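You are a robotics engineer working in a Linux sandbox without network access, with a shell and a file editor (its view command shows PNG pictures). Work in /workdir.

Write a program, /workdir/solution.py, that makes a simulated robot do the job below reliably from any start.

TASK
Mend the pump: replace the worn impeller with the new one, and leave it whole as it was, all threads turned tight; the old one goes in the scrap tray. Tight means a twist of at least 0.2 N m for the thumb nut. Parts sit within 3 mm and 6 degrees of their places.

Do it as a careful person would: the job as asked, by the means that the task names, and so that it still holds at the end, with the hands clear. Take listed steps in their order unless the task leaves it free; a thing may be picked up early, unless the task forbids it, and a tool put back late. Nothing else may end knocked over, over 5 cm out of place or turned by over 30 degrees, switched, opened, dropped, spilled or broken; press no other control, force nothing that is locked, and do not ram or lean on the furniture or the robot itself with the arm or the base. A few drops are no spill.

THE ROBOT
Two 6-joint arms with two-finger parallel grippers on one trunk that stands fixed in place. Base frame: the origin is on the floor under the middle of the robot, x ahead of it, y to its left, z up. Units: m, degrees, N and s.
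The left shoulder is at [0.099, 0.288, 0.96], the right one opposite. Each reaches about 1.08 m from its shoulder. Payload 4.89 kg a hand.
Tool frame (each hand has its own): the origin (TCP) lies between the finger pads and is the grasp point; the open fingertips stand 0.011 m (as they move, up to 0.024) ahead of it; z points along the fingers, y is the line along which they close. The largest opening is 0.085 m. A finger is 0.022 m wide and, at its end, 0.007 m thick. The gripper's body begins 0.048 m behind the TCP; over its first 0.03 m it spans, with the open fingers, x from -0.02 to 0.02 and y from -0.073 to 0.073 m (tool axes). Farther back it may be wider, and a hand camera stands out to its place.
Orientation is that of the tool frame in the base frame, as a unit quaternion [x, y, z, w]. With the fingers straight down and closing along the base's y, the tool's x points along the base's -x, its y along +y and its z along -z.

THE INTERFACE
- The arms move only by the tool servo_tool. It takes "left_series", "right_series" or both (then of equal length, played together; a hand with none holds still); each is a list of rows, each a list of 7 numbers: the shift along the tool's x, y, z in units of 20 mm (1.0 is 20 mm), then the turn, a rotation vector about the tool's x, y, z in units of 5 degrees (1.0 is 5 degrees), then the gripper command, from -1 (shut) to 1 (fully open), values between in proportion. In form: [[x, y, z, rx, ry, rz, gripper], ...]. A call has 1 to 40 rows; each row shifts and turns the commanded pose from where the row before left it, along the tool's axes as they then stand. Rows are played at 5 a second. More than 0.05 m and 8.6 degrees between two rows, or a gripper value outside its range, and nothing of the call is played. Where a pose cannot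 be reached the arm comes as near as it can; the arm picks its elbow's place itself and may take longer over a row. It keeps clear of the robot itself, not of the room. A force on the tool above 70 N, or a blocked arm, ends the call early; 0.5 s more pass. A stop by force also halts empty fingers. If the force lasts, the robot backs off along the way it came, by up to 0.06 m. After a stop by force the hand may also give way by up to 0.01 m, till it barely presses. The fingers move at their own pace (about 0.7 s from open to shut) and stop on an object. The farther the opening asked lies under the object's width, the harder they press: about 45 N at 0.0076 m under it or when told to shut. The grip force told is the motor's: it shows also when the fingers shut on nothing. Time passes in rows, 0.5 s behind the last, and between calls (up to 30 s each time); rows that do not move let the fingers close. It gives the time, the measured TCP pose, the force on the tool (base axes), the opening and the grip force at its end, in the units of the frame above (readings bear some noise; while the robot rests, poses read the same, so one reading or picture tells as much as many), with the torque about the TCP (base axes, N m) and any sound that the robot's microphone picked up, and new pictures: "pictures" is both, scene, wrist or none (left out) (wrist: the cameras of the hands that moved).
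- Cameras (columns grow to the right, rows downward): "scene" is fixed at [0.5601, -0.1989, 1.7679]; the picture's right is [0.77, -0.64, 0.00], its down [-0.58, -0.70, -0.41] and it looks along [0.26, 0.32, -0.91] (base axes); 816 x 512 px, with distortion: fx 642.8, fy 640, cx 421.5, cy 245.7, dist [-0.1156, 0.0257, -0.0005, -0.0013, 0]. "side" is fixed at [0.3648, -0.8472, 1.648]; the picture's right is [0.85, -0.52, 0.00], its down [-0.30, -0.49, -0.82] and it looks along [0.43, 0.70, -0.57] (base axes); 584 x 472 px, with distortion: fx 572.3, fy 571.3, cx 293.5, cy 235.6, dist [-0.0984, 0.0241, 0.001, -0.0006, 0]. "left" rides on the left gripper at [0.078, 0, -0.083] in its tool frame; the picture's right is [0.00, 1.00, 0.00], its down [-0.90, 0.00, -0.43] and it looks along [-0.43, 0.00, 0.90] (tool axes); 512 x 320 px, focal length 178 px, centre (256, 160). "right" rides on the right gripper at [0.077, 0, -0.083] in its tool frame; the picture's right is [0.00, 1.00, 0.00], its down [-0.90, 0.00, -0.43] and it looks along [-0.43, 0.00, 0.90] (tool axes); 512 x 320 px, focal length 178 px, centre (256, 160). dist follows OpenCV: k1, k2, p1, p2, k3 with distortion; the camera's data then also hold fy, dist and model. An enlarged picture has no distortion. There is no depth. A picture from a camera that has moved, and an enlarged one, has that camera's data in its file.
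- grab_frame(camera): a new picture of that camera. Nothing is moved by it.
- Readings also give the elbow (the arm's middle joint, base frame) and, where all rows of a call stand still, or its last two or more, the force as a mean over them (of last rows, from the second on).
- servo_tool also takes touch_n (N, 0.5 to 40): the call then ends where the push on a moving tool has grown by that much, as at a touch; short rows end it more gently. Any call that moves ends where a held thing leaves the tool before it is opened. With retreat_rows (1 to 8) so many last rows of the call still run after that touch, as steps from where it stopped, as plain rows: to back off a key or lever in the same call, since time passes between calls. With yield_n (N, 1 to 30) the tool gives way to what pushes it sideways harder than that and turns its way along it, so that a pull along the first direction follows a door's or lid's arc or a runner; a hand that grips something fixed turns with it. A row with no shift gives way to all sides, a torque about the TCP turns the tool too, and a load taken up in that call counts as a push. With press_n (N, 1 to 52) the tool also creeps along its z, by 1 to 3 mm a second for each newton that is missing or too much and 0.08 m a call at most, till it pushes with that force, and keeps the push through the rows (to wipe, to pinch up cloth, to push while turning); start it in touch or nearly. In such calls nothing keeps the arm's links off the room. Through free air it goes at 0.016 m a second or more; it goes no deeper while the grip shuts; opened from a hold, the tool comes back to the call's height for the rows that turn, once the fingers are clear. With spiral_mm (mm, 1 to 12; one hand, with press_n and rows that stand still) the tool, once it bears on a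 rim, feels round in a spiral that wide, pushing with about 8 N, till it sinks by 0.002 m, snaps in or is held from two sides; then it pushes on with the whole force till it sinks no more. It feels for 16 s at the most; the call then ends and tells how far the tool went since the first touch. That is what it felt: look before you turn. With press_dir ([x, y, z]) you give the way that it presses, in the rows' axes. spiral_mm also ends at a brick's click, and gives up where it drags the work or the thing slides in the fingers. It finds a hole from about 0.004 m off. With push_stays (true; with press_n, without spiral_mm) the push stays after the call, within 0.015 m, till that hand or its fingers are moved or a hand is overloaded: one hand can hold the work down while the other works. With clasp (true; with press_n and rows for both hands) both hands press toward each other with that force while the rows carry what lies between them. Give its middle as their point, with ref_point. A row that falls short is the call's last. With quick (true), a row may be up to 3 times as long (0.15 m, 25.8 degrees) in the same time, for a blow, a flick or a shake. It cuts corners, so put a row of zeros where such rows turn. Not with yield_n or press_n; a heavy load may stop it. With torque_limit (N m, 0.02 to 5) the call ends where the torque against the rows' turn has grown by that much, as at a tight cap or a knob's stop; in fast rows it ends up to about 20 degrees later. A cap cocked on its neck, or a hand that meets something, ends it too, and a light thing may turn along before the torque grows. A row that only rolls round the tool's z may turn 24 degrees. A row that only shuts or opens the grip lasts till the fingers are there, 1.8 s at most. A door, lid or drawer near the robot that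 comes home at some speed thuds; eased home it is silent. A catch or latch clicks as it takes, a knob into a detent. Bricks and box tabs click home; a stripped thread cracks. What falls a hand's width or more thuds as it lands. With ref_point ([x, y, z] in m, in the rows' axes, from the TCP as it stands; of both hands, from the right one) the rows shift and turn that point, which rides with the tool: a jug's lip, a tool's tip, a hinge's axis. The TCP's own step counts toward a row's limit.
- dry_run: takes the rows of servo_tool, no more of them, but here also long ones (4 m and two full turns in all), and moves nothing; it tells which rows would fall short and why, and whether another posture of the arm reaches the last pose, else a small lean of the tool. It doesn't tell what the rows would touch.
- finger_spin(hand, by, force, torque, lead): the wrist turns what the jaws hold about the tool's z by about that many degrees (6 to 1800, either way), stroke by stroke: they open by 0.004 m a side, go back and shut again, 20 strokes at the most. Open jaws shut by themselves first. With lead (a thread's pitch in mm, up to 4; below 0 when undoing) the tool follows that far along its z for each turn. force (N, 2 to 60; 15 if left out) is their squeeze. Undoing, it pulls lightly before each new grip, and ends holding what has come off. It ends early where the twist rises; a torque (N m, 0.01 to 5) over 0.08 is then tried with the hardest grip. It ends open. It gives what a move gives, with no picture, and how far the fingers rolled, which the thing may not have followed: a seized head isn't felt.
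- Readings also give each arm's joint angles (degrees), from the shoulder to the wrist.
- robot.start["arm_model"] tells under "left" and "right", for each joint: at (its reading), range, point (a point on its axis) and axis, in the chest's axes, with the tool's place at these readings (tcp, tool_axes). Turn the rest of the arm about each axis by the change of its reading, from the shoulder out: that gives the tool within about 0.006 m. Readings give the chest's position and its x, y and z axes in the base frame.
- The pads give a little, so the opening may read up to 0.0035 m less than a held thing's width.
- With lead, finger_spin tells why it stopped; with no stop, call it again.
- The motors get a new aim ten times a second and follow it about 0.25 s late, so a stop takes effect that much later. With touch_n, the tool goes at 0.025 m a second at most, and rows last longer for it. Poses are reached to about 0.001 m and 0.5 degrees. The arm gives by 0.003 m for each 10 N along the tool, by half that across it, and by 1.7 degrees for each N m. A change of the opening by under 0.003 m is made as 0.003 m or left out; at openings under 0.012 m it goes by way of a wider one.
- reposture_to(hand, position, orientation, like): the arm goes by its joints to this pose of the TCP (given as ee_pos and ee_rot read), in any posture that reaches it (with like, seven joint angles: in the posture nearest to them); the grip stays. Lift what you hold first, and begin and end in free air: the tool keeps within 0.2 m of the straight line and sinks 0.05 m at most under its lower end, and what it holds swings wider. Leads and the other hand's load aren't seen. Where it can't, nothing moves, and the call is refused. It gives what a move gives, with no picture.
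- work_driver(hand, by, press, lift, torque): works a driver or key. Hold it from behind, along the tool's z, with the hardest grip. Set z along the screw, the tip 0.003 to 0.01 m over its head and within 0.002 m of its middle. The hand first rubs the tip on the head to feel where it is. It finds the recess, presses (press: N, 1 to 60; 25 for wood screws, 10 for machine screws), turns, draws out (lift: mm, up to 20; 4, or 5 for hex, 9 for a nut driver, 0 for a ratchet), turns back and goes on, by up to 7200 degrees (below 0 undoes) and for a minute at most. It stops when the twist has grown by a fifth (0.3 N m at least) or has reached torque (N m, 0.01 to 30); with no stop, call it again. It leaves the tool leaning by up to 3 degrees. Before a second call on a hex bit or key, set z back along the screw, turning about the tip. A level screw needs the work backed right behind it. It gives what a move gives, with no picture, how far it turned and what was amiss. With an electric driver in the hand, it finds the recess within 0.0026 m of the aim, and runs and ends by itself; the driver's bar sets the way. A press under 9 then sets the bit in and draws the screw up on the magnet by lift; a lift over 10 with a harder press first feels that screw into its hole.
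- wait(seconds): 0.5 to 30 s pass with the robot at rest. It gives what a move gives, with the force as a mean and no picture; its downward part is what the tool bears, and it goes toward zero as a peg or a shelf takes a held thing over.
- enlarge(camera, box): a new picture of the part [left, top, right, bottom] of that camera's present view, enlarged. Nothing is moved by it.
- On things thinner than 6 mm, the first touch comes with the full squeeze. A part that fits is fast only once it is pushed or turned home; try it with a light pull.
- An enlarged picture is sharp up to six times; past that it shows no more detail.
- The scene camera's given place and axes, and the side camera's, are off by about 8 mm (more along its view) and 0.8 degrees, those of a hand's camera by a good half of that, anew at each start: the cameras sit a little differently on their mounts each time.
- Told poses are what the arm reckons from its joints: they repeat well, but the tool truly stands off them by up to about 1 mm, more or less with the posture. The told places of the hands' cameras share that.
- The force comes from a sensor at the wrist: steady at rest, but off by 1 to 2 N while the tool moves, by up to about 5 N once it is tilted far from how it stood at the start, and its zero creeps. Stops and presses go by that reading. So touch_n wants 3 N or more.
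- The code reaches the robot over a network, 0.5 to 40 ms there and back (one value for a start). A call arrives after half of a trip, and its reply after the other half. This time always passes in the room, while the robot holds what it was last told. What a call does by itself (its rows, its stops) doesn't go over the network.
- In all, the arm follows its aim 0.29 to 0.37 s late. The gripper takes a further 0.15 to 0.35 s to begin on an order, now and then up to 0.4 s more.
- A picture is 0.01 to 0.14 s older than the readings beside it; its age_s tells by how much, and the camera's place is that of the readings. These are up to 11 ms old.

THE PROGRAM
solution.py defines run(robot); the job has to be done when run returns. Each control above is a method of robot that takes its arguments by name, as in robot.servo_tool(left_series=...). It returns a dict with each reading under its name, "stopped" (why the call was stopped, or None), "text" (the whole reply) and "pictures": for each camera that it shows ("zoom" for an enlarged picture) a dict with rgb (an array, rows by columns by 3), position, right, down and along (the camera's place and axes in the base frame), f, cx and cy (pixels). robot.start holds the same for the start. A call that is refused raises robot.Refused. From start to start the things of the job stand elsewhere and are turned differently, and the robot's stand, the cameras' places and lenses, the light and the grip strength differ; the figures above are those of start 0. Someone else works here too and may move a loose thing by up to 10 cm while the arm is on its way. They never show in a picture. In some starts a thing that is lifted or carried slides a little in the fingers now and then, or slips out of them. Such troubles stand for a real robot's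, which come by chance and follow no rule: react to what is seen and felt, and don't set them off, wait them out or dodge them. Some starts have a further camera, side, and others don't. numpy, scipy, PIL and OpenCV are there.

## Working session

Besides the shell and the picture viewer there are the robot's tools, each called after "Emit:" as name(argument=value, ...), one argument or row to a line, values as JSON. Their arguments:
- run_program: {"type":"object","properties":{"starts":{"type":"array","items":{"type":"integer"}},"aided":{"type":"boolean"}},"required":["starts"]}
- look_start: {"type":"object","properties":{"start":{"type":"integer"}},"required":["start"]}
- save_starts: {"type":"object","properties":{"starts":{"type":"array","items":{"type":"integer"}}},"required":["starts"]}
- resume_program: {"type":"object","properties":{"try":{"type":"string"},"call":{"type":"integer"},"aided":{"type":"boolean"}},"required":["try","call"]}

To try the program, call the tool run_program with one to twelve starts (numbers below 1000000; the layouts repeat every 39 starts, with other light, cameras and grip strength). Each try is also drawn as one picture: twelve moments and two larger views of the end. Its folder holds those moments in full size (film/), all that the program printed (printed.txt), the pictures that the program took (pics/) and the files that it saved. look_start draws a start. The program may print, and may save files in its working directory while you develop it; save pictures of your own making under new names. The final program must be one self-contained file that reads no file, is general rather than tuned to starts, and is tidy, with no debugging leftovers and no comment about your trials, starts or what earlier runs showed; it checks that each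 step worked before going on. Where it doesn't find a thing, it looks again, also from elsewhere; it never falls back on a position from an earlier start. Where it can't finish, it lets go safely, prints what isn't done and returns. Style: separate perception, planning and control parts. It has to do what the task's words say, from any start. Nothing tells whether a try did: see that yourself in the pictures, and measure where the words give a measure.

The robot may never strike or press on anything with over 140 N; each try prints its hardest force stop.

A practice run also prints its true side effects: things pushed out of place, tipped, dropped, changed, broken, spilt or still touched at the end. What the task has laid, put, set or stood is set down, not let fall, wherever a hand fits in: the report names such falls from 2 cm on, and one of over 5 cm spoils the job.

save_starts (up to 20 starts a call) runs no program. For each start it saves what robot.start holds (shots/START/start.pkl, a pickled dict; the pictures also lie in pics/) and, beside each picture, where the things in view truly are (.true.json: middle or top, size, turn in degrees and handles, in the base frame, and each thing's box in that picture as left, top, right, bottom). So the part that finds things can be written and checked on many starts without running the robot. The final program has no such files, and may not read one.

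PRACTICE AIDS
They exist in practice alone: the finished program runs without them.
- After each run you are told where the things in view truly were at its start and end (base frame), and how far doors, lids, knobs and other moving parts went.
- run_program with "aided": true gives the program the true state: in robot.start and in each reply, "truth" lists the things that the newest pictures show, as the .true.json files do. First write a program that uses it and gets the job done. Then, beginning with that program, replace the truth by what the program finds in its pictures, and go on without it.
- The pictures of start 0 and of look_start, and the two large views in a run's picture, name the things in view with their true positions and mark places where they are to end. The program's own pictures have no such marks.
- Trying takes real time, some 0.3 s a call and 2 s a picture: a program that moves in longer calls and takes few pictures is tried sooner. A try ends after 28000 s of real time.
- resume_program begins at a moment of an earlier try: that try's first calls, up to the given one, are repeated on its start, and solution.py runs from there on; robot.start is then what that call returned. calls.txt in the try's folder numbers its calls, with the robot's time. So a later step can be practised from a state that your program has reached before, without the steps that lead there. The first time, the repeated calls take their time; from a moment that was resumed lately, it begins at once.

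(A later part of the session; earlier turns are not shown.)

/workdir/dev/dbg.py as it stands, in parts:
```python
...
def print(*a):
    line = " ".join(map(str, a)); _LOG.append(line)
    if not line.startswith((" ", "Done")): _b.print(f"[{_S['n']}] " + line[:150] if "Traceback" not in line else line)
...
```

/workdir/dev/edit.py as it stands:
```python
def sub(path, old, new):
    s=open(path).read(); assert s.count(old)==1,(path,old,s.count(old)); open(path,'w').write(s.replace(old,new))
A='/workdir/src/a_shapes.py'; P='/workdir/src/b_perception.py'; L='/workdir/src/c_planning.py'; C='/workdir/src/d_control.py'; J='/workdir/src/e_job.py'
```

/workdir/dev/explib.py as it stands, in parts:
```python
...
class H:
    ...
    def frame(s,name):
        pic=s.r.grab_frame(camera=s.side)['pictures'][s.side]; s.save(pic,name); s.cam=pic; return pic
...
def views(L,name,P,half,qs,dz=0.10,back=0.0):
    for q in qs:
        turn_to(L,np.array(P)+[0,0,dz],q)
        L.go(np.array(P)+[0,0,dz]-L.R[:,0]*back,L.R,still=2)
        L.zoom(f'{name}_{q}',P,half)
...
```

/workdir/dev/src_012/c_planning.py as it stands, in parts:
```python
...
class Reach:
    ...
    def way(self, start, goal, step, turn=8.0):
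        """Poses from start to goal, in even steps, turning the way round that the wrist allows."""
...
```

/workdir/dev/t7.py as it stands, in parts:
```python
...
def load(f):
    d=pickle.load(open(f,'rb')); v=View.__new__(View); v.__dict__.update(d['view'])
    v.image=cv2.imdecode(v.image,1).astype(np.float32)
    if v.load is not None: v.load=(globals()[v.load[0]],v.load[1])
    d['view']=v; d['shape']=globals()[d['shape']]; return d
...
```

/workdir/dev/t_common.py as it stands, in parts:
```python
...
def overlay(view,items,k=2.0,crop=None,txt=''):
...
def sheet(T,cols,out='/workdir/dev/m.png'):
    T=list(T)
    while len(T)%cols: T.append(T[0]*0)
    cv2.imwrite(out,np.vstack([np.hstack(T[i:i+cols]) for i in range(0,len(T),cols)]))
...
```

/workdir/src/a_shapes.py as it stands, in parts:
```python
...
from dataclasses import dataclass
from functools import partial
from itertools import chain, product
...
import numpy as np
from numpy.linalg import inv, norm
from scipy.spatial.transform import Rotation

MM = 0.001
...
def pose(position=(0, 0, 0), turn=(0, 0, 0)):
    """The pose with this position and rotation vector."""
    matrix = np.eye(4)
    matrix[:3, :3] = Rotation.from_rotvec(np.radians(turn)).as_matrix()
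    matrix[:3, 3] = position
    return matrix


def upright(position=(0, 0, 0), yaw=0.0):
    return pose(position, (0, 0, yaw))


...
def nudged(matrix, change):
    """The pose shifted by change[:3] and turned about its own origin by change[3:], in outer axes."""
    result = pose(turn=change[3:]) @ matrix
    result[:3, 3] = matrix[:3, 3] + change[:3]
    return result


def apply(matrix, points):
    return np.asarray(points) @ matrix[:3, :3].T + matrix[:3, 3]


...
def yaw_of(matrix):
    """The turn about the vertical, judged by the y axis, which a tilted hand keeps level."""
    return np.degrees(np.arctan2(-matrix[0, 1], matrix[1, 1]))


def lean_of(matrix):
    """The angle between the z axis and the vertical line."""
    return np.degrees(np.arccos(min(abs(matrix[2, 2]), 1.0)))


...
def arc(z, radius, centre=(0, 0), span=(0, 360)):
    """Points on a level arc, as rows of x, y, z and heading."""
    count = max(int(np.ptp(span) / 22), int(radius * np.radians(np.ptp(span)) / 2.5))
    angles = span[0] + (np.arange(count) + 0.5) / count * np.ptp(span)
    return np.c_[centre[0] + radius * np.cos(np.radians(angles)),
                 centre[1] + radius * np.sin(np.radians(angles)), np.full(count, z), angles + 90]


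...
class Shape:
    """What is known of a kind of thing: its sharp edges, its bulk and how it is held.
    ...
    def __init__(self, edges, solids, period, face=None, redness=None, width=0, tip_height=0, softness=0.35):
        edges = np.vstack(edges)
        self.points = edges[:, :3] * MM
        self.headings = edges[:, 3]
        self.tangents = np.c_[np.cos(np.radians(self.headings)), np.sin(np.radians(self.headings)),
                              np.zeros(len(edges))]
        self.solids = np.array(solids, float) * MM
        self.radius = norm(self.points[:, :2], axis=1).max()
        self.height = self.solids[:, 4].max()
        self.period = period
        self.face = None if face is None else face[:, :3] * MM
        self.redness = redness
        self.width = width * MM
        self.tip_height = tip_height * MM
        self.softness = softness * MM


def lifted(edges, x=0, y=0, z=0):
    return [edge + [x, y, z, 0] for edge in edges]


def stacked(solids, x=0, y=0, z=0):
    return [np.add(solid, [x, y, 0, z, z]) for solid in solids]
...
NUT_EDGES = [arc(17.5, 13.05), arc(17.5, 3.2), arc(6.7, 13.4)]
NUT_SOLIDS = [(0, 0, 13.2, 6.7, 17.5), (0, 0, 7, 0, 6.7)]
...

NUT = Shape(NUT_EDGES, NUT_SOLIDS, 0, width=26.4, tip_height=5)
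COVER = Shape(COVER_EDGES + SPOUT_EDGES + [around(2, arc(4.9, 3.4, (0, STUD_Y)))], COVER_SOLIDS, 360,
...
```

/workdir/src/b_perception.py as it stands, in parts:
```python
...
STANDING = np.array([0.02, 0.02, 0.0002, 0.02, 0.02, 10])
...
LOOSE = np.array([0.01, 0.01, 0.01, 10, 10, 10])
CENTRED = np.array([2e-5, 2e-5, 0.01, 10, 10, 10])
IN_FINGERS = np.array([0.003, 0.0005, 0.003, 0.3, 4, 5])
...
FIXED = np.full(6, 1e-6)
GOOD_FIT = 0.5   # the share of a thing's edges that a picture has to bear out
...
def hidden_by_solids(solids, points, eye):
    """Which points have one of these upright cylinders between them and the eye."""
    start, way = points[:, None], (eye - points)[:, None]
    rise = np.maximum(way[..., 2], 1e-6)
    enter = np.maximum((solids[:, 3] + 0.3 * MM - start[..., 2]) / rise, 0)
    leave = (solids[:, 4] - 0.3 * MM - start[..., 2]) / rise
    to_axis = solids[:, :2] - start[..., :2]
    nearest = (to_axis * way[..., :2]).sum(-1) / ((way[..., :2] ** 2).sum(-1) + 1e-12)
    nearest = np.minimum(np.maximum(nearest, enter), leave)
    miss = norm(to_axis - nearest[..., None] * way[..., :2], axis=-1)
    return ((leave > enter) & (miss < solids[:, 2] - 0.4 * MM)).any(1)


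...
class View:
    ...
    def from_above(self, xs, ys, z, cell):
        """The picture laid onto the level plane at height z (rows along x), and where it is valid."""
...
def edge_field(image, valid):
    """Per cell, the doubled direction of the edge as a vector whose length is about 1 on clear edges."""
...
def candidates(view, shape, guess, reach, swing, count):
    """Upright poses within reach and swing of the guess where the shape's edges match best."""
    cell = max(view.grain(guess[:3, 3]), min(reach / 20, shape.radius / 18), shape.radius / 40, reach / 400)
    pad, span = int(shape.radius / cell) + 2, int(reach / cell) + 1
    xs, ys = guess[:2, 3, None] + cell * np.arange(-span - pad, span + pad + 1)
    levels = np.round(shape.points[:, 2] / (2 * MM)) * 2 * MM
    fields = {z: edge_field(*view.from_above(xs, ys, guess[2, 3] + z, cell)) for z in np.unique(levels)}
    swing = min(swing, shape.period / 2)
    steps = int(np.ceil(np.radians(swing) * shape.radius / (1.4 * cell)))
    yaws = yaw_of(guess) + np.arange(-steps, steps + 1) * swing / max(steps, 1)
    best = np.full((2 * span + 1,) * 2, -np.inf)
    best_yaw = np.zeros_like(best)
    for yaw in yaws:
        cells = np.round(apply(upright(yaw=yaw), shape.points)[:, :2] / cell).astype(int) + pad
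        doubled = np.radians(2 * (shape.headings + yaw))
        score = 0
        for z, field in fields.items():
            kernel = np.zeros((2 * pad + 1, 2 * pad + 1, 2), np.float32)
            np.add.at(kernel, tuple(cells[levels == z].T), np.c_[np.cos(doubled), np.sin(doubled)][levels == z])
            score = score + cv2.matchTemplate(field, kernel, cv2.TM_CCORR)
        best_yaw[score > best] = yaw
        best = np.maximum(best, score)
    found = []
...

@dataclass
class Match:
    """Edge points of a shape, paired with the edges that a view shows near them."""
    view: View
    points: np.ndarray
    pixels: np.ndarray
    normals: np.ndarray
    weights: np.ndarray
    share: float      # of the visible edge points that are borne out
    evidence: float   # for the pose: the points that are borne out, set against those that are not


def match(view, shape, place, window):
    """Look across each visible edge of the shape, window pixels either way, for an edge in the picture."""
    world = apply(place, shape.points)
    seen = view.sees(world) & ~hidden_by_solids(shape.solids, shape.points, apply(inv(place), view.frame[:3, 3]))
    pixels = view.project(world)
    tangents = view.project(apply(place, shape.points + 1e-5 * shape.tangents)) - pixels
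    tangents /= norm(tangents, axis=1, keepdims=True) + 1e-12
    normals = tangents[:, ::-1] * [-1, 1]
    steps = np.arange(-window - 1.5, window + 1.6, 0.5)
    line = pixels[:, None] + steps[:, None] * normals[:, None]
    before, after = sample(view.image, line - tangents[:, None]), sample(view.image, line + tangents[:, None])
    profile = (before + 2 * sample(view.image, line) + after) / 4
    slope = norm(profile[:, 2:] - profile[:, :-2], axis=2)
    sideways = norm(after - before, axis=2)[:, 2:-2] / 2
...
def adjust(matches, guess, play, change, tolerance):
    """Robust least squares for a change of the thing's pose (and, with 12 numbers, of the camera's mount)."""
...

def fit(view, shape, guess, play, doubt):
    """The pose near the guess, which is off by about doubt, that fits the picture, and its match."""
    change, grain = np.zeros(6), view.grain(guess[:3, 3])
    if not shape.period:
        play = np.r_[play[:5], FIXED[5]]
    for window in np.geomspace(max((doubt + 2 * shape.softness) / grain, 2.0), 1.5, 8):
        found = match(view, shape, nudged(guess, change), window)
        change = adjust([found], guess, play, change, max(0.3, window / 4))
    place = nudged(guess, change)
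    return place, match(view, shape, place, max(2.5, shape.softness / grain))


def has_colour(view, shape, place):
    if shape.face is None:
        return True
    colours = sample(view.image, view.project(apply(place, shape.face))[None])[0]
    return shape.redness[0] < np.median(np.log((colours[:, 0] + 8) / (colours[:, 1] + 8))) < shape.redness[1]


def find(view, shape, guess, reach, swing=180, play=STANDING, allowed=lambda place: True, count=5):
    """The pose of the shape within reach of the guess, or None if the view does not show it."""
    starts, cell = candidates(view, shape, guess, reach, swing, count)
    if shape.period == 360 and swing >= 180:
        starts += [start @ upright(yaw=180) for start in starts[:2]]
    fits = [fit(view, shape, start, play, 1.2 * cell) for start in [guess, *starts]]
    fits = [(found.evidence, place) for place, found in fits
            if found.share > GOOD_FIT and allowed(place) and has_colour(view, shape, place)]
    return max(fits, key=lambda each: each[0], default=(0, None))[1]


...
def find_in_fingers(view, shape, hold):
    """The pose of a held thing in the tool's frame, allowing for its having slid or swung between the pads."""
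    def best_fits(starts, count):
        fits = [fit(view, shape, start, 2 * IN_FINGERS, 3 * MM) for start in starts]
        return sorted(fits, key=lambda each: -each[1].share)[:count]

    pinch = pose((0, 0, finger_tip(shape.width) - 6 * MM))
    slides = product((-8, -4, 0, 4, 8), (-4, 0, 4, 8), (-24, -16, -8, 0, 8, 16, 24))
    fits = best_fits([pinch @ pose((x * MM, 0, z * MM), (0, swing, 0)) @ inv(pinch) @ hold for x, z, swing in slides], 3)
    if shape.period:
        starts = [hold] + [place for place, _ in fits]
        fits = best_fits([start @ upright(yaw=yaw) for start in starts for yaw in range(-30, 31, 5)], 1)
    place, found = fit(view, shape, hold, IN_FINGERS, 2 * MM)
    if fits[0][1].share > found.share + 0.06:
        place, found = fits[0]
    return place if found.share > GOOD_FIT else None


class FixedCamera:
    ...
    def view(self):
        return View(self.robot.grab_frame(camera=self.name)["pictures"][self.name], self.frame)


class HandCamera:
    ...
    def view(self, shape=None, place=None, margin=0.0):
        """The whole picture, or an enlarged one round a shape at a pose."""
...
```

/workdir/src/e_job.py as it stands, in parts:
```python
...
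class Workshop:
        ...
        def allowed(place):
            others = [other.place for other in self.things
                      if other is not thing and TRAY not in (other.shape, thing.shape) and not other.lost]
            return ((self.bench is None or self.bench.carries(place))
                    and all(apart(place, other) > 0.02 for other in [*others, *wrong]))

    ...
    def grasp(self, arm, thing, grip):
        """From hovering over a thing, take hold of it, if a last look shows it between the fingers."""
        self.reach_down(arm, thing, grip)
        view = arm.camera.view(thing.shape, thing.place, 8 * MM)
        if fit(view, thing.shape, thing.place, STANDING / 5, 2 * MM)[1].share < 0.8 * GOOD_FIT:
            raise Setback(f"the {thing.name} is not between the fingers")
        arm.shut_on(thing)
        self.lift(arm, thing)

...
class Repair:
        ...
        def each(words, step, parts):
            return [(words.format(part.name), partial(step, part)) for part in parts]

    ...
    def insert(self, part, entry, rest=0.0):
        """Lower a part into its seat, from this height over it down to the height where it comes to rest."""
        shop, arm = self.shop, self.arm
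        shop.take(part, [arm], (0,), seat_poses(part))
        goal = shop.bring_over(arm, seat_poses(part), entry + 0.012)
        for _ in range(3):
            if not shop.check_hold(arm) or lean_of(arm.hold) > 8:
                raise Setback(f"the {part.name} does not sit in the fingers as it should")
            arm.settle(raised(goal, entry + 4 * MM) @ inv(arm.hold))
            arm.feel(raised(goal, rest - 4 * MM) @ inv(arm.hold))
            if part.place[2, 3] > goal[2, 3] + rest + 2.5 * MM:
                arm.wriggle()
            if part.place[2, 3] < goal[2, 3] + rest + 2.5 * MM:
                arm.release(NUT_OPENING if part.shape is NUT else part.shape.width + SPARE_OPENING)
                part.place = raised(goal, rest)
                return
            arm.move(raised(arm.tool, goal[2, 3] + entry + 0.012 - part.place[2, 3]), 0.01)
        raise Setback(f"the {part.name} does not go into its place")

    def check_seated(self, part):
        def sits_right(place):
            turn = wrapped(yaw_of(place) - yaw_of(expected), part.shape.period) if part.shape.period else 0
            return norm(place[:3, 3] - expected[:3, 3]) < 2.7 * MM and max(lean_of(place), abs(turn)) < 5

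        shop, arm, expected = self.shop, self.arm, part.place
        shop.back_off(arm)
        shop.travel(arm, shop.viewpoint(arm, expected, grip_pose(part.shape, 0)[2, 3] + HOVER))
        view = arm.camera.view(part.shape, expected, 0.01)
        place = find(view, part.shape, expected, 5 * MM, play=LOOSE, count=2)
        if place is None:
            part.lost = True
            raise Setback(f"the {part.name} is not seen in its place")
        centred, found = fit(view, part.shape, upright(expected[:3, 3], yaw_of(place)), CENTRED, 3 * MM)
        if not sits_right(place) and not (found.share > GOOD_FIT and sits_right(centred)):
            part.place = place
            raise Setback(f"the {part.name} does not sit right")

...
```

View /workdir/dev/m.png

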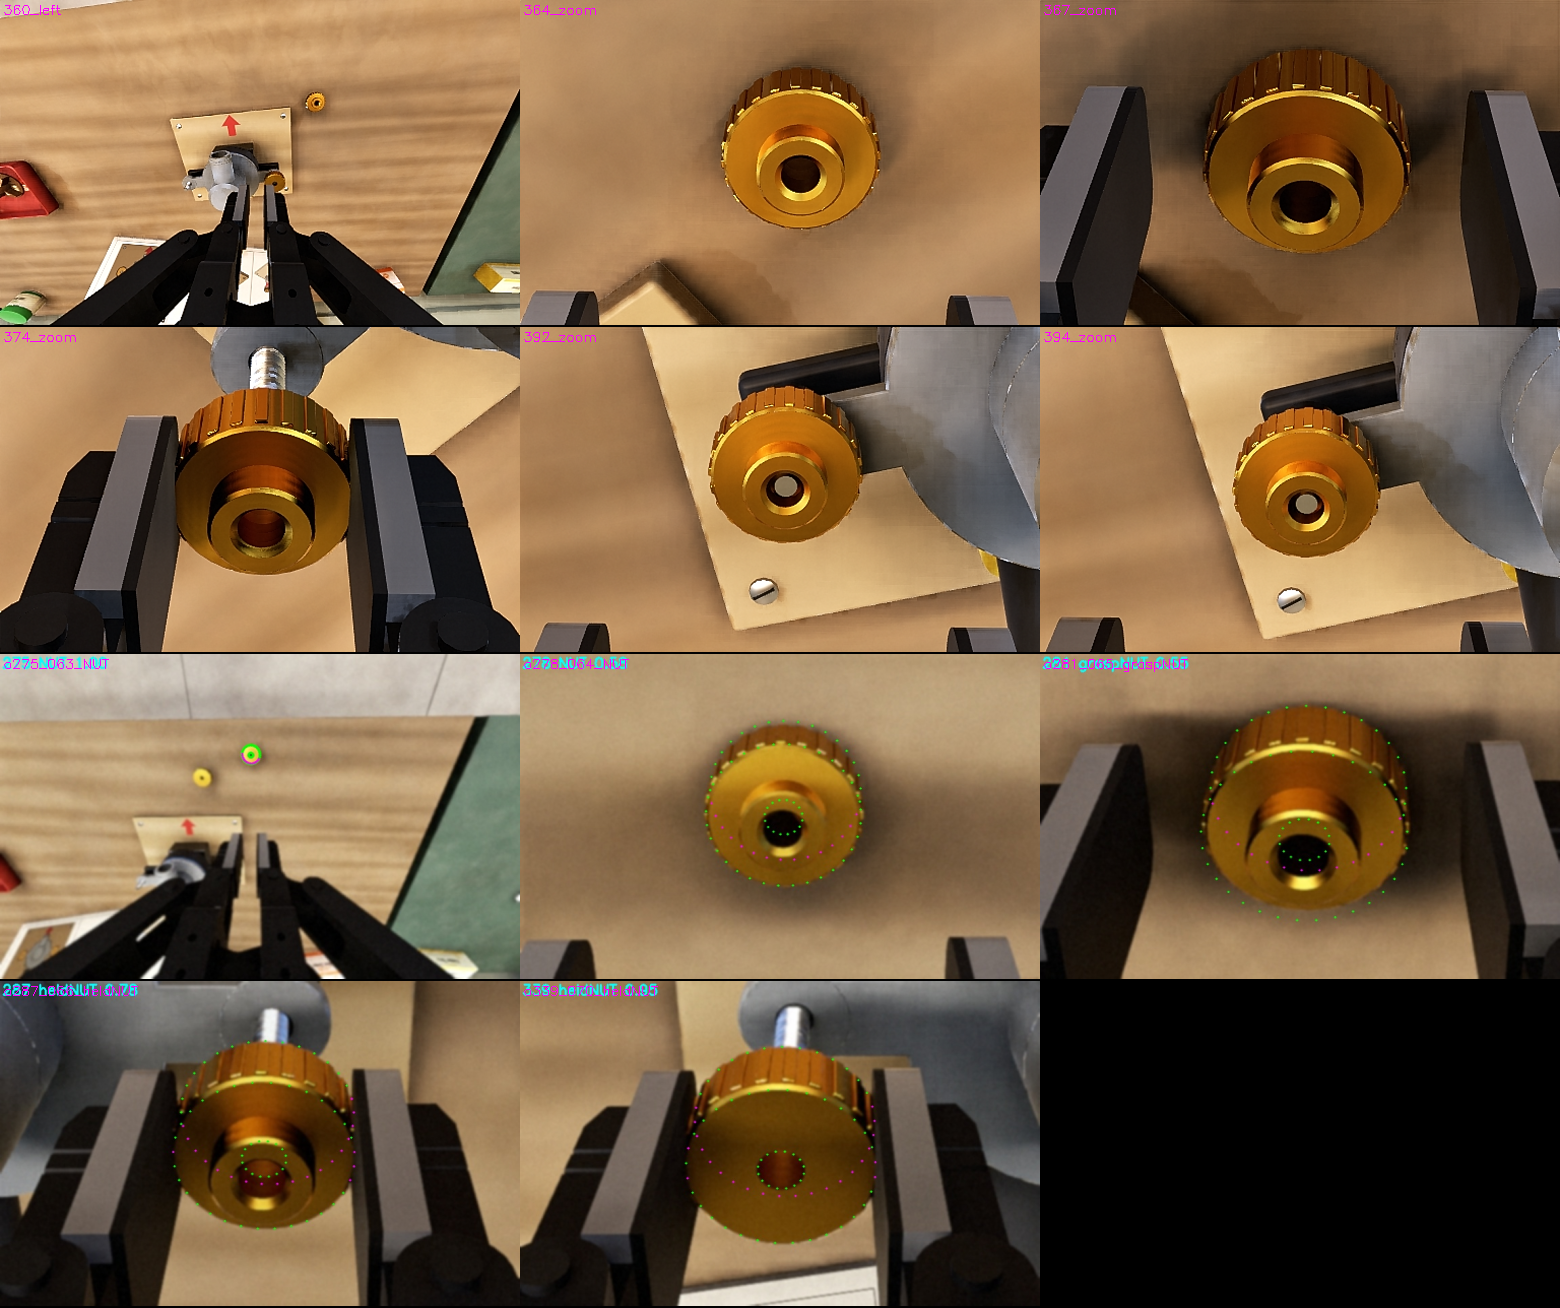

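```bash
cd /workdir/dev; cat > e9.py <<'EOF'
from edit import *
sub(A,'''from numpy.linalg import inv, norm
''','''from numpy.lib.stride_tricks import sliding_window_view
from numpy.linalg import inv, norm
''')
sub(A,'''def lean_of(matrix):
    """The angle between the z axis and the vertical line."""
    return np.degrees(np.arccos(min(abs(matrix[2, 2]), 1.0)))
''','''def lean_of(matrix):
    """The angle between the z axis and straight up."""
    return np.degrees(np.arccos(np.clip(matrix[2, 2], -1, 1)))
''')
sub(J,'lean_of(arm.hold) > 8','lean_of(arm.tool @ arm.hold) > 8')
sub(A,'''        self.height = self.solids[:, 4].max()
''','''        self.height = self.solids[:, 4].max()
        self.middle = np.array([0, 0, self.height / 2])
''')
sub(A,'''        self.softness = softness * MM

''','''        self.softness = softness * MM

    def resting(self, attitude, position):
        """The pose with this attitude, the middle over the position and the lowest point at its height."""
        offset = [*apply(attitude, self.middle)[:2], apply(attitude, self.points)[:, 2].min()]
        return pose(position - offset) @ attitude

''')
sub(A,'''NUT = Shape(NUT_EDGES, NUT_SOLIDS''','''NUT = Shape(NUT_EDGES + [arc(0.4, 7), arc(0, 4.2), arc(6.7, 7.05)], NUT_SOLIDS''')
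sub(P,'''    rise = np.maximum(way[..., 2], 1e-6)
    enter = np.maximum((solids[:, 3] + 0.3 * MM - start[..., 2]) / rise, 0)
    leave = (solids[:, 4] - 0.3 * MM - start[..., 2]) / rise
''','''    rise = np.where(abs(way[..., 2]) < 1e-6, 1e-6, way[..., 2])
    ends = (solids[:, 3] + 0.3 * MM - start[..., 2]) / rise, (solids[:, 4] - 0.3 * MM - start[..., 2]) / rise
    enter, leave = np.maximum(np.minimum(*ends), 0), np.maximum(*ends)
''')
sub(P,'''    levels = np.round(shape.points[:, 2] / (2 * MM)) * 2 * MM
''','''    on_top = ~hidden_by_solids(shape.solids, shape.points, np.array([0, 0, 10]))
    points, headings = shape.points[on_top], shape.headings[on_top]
    levels = np.round(points[:, 2] / (2 * MM)) * 2 * MM
''')
sub(P,'''apply(upright(yaw=yaw), shape.points)[:, :2] / cell).astype(int) + pad
        doubled = np.radians(2 * (shape.headings + yaw))''','''apply(upright(yaw=yaw), points)[:, :2] / cell).astype(int) + pad
        doubled = np.radians(2 * (headings + yaw))''')
sub(P,'''@dataclass
class Match:''','''@cache
def attitudes(shape):
    """Turns that cover every way in which the shape may lie."""
    return [upright(yaw=yaw) @ pose(turn=(0, lean, 0)) @ upright(yaw=spin - yaw)
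            for lean in range(0, 181, 15) for spin in range(0, shape.period or 1, 15)
            for yaw in np.linspace(0, 360, int(20 * np.sin(np.radians(lean))) + 1, endpoint=False)]


def tumbled_candidates(view, shape, position, count):
    """The poses, in any attitude and resting near the position, where the edges match best; with their scores."""
    def cast(points):
        return (eye + (points - eye) * (level - eye[2]) / (points[:, 2:] - eye[2]))[:, :2]

    cell, pad, span = shape.radius / 13, 20, 24
    eye, level = view.frame[:3, 3], position[2] + shape.height / 2
    xs, ys = position[:2, None] + cell * np.arange(-span - pad, span + pad + 1)
    field = cv2.GaussianBlur(edge_field(*view.from_above(xs, ys, level, cell)), (0, 0), 0.7)
    places = [shape.resting(attitude, position) for attitude in attitudes(shape)]
    kernels = np.zeros((len(places), 2 * pad + 1, 2 * pad + 1, 2), np.float32)
    for kernel, place in zip(kernels, places):
        seen = ~hidden_by_solids(shape.solids, shape.points, apply(inv(place), eye))
        points = cast(apply(place, shape.points[seen]))
        along = cast(apply(place, (shape.points + MM * shape.tangents)[seen])) - points
        doubled = 2 * np.arctan2(along[:, 1], along[:, 0])
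        cells = np.clip(np.round((points - position[:2]) / cell).astype(int) + pad, 0, 2 * pad)
        kernel[tuple(cells.T)] = np.c_[np.cos(doubled), np.sin(doubled)]
        kernel /= norm(kernel)
    windows = sliding_window_view(field, kernels.shape[1:]).reshape((2 * span + 1) ** 2, -1)
    scores = kernels.reshape(len(places), -1) @ windows.T
    shifts = cell * (np.array(np.divmod(scores.argmax(1), 2 * span + 1)).T - span)
    return [(scores[i].max(), pose((*shifts[i], 0)) @ places[i]) for i in np.argsort(-scores.max(1))[:count]]


@dataclass
class Match:''')
sub(A,'from functools import partial','from functools import cache, partial')
sub(P,'''def fit(view, shape, guess, play, doubt):
    """The pose near the guess, which is off by about doubt, that fits the picture, and its match."""
    change, grain = np.zeros(6), view.grain(guess[:3, 3])
    if not shape.period:
        play = np.r_[play[:5], FIXED[5]]
    for window in np.geomspace(max((doubt + 2 * shape.softness) / grain, 2.0), 1.5, 8):
        found = match(view, shape, nudged(guess, change), window)
        change = adjust([found], guess, play, change, max(0.3, window / 4))
    place = nudged(guess, change)
    return place, match(view, shape, place, max(2.5, shape.softness / grain))
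''','''@dataclass
class Fit:
    place: np.ndarray
    share: float
    evidence: float


def fit(views, shape, guess, play, doubt):
    """The pose near the guess, which is off by about doubt, that fits the pictures."""
    change, grain = np.zeros(6), views[0].grain(guess[:3, 3])
    if not shape.period and abs(guess[2, 2]) > 0.9:
        play = np.r_[play[:5], FIXED[5]]
    for window in np.geomspace(max((doubt + 2 * shape.softness) / grain, 2.0), 1.5, 8):
        matches = [match(view, shape, nudged(guess, change), window) for view in views]
        change = adjust(matches, guess, play, change, max(0.3, window / 4))
    place = nudged(guess, change)
    matches = [match(view, shape, place, max(2.5, shape.softness / grain)) for view in views]
    return Fit(place, np.mean([m.share for m in matches]), sum(m.evidence for m in matches))


def best_of(fits):
    """The pose with the most evidence among the good fits, or None."""
    return max((each for each in fits if each.share > GOOD_FIT), key=lambda each: each.evidence,
               default=Fit(None, 0, 0)).place
''')
sub(P,'''    fits = [fit(view, shape, start, play, 1.2 * cell) for start in [guess, *starts]]
    fits = [(found.evidence, place) for place, found in fits
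            if found.share > GOOD_FIT and allowed(place) and has_colour(view, shape, place)]
    return max(fits, key=lambda each: each[0], default=(0, None))[1]
''','''    fits = [fit([view], shape, start, play, 1.2 * cell) for start in [guess, *starts]]
    return best_of(each for each in fits if allowed(each.place) and has_colour(view, shape, each.place))
''')
sub(P,'''        fits = [fit(view, shape, start, 2 * IN_FINGERS, 3 * MM) for start in starts]
        return sorted(fits, key=lambda each: -each[1].share)[:count]
''','''        fits = [fit([view], shape, start, 2 * IN_FINGERS, 3 * MM) for start in starts]
        return sorted(fits, key=lambda each: -each.share)[:count]
''')
sub(P,'''        starts = [hold] + [place for place, _ in fits]
''','''        starts = [hold] + [each.place for each in fits]
''')
sub(P,'''    place, found = fit(view, shape, hold, IN_FINGERS, 2 * MM)
    if fits[0][1].share > found.share + 0.06:
        place, found = fits[0]
    return place if found.share > GOOD_FIT else None
''','''    unmoved = fit([view], shape, hold, IN_FINGERS, 2 * MM)
    return best_of([fits[0] if fits[0].share > unmoved.share + 0.06 else unmoved])
''')
sub(J,'''fit(view, thing.shape, thing.place, STANDING / 5, 2 * MM)[1].share''','''fit([view], thing.shape, thing.place, STANDING / 5, 2 * MM).share''')
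sub(J,'''        centred, found = fit(view, part.shape, upright(expected[:3, 3], yaw_of(place)), CENTRED, 3 * MM)
        if not sits_right(place) and not (found.share > GOOD_FIT and sits_right(centred)):''','''        centred = fit([view], part.shape, upright(expected[:3, 3], yaw_of(place)), CENTRED, 3 * MM)
        if not sits_right(place) and not (centred.share > GOOD_FIT and sits_right(centred.place)):''')
EOF
python3 e9.py
cat > t11.py <<'EOF'
from t7 import *
T=[]
fs=['013_start55/v318_068_find_NUT','013_start57/v278_064_find_NUT','013_start55/v321_069_grasp_NUT','013_start57/v281_065_grasp_NUT']+[f[14:-4] for f in sorted(glob.glob('/workdir/runs/013_start40/v12[5-9]*NUT.pkl'))+sorted(glob.glob('/workdir/runs/013_start54/v337*NUT.pkl'))]
for f in fs:
    d=load(f'/workdir/runs/{f}.pkl'); v=d['view']; t=time.time()
    c=tumbled_candidates(v,NUT,d['guess'][:3,3],20); t1=time.time()-t
    fits=[fit([v],NUT,p,LOOSE,0.2*NUT.radius) for s,p in c]
    print(f,round(t1,2),round(time.time()-t,2),[(round(float(s),2),round(lean_of(p))) for s,p in c[:6]])
    fits.sort(key=lambda e:-e.evidence)
    for e in fits[:1]+[e for e in fits if abs(lean_of(e.place)-lean_of(fits[0].place))>15][:1]: print('   ',apply(e.place,NUT.middle)*1000,round(lean_of(e.place),1),round(e.share,2),e.evidence)
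    T.append(overlay(v,[(NUT,fits[0].place)],3,crop=(apply(fits[0].place,NUT.middle),350))[::1,::1])
sheet([cv2.resize(t,(520,520),interpolation=cv2.INTER_AREA) for t in T[:6]],3)
EOF
python3 t11.py
```

```text
013_start55/v318_068_find_NUT 0.08 0.49 [(6.56, 180), (6.04, 165), (6.0, 0), (5.96, 165), (5.92, 165), (5.86, 15)]
    [750.76 292.06 735.33] 177.2 0.95 84.5
    [750.94 291.3  738.89] 19.3 0.81 45.0
013_start57/v278_064_find_NUT 0.05 0.47 [(6.27, 180), (6.12, 15), (6.08, 0), (5.78, 15), (5.74, 15), (5.62, 15)]
    [652.57 275.36 735.88] 178.8 0.91 80.0
    [653.41 273.62 740.31] 26.6 0.73 38.5
013_start55/v321_069_grasp_NUT 0.07 0.54 [(6.12, 180), (5.18, 165), (4.98, 165), (4.84, 165), (4.83, 105), (4.75, 75)]
    [751.35 291.61 734.15] 179.8 0.96 87.0
    [750.07 292.53 729.52] 0.8 0.79 45.0
013_start57/v281_065_grasp_NUT 0.05 0.53 [(6.05, 180), (5.43, 165), (5.35, 165), (5.0, 165), (5.0, 165), (4.98, 45)]
    [652.64 275.69 734.56] 178.9 0.88 75.5
    [652.95 275.65 727.91] 1.0 0.76 42.0
013_start40/v125_026_find_NUT 0.06 0.45 [(6.48, 180), (6.31, 15), (6.22, 165), (6.18, 0), (6.13, 165), (5.84, 165)]
    [730.93 -34.51 734.85] 178.4 0.9 78.5
    [730.25 -34.98 731.13] 2.5 0.73 39.0
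013_start40/v128_027_grasp_NUT 0.04 0.48 [(6.19, 180), (5.22, 165), (4.89, 165), (4.88, 165), (4.83, 165), (4.78, 165)]
    [730.81 -34.63 734.57] 178.8 0.96 86.0
    [728.72 -35.66 730.92] 3.8 0.73 39.0
013_start54/v337_071_find_NUT 0.05 0.44 [(6.53, 0), (6.18, 15), (6.01, 15), (5.99, 15), (5.81, 30), (5.7, 15)]
    [691.47 328.6  736.77] 2.4 0.86 52.5
    [697.51 327.47 732.33] 25.1 0.77 41.5
```

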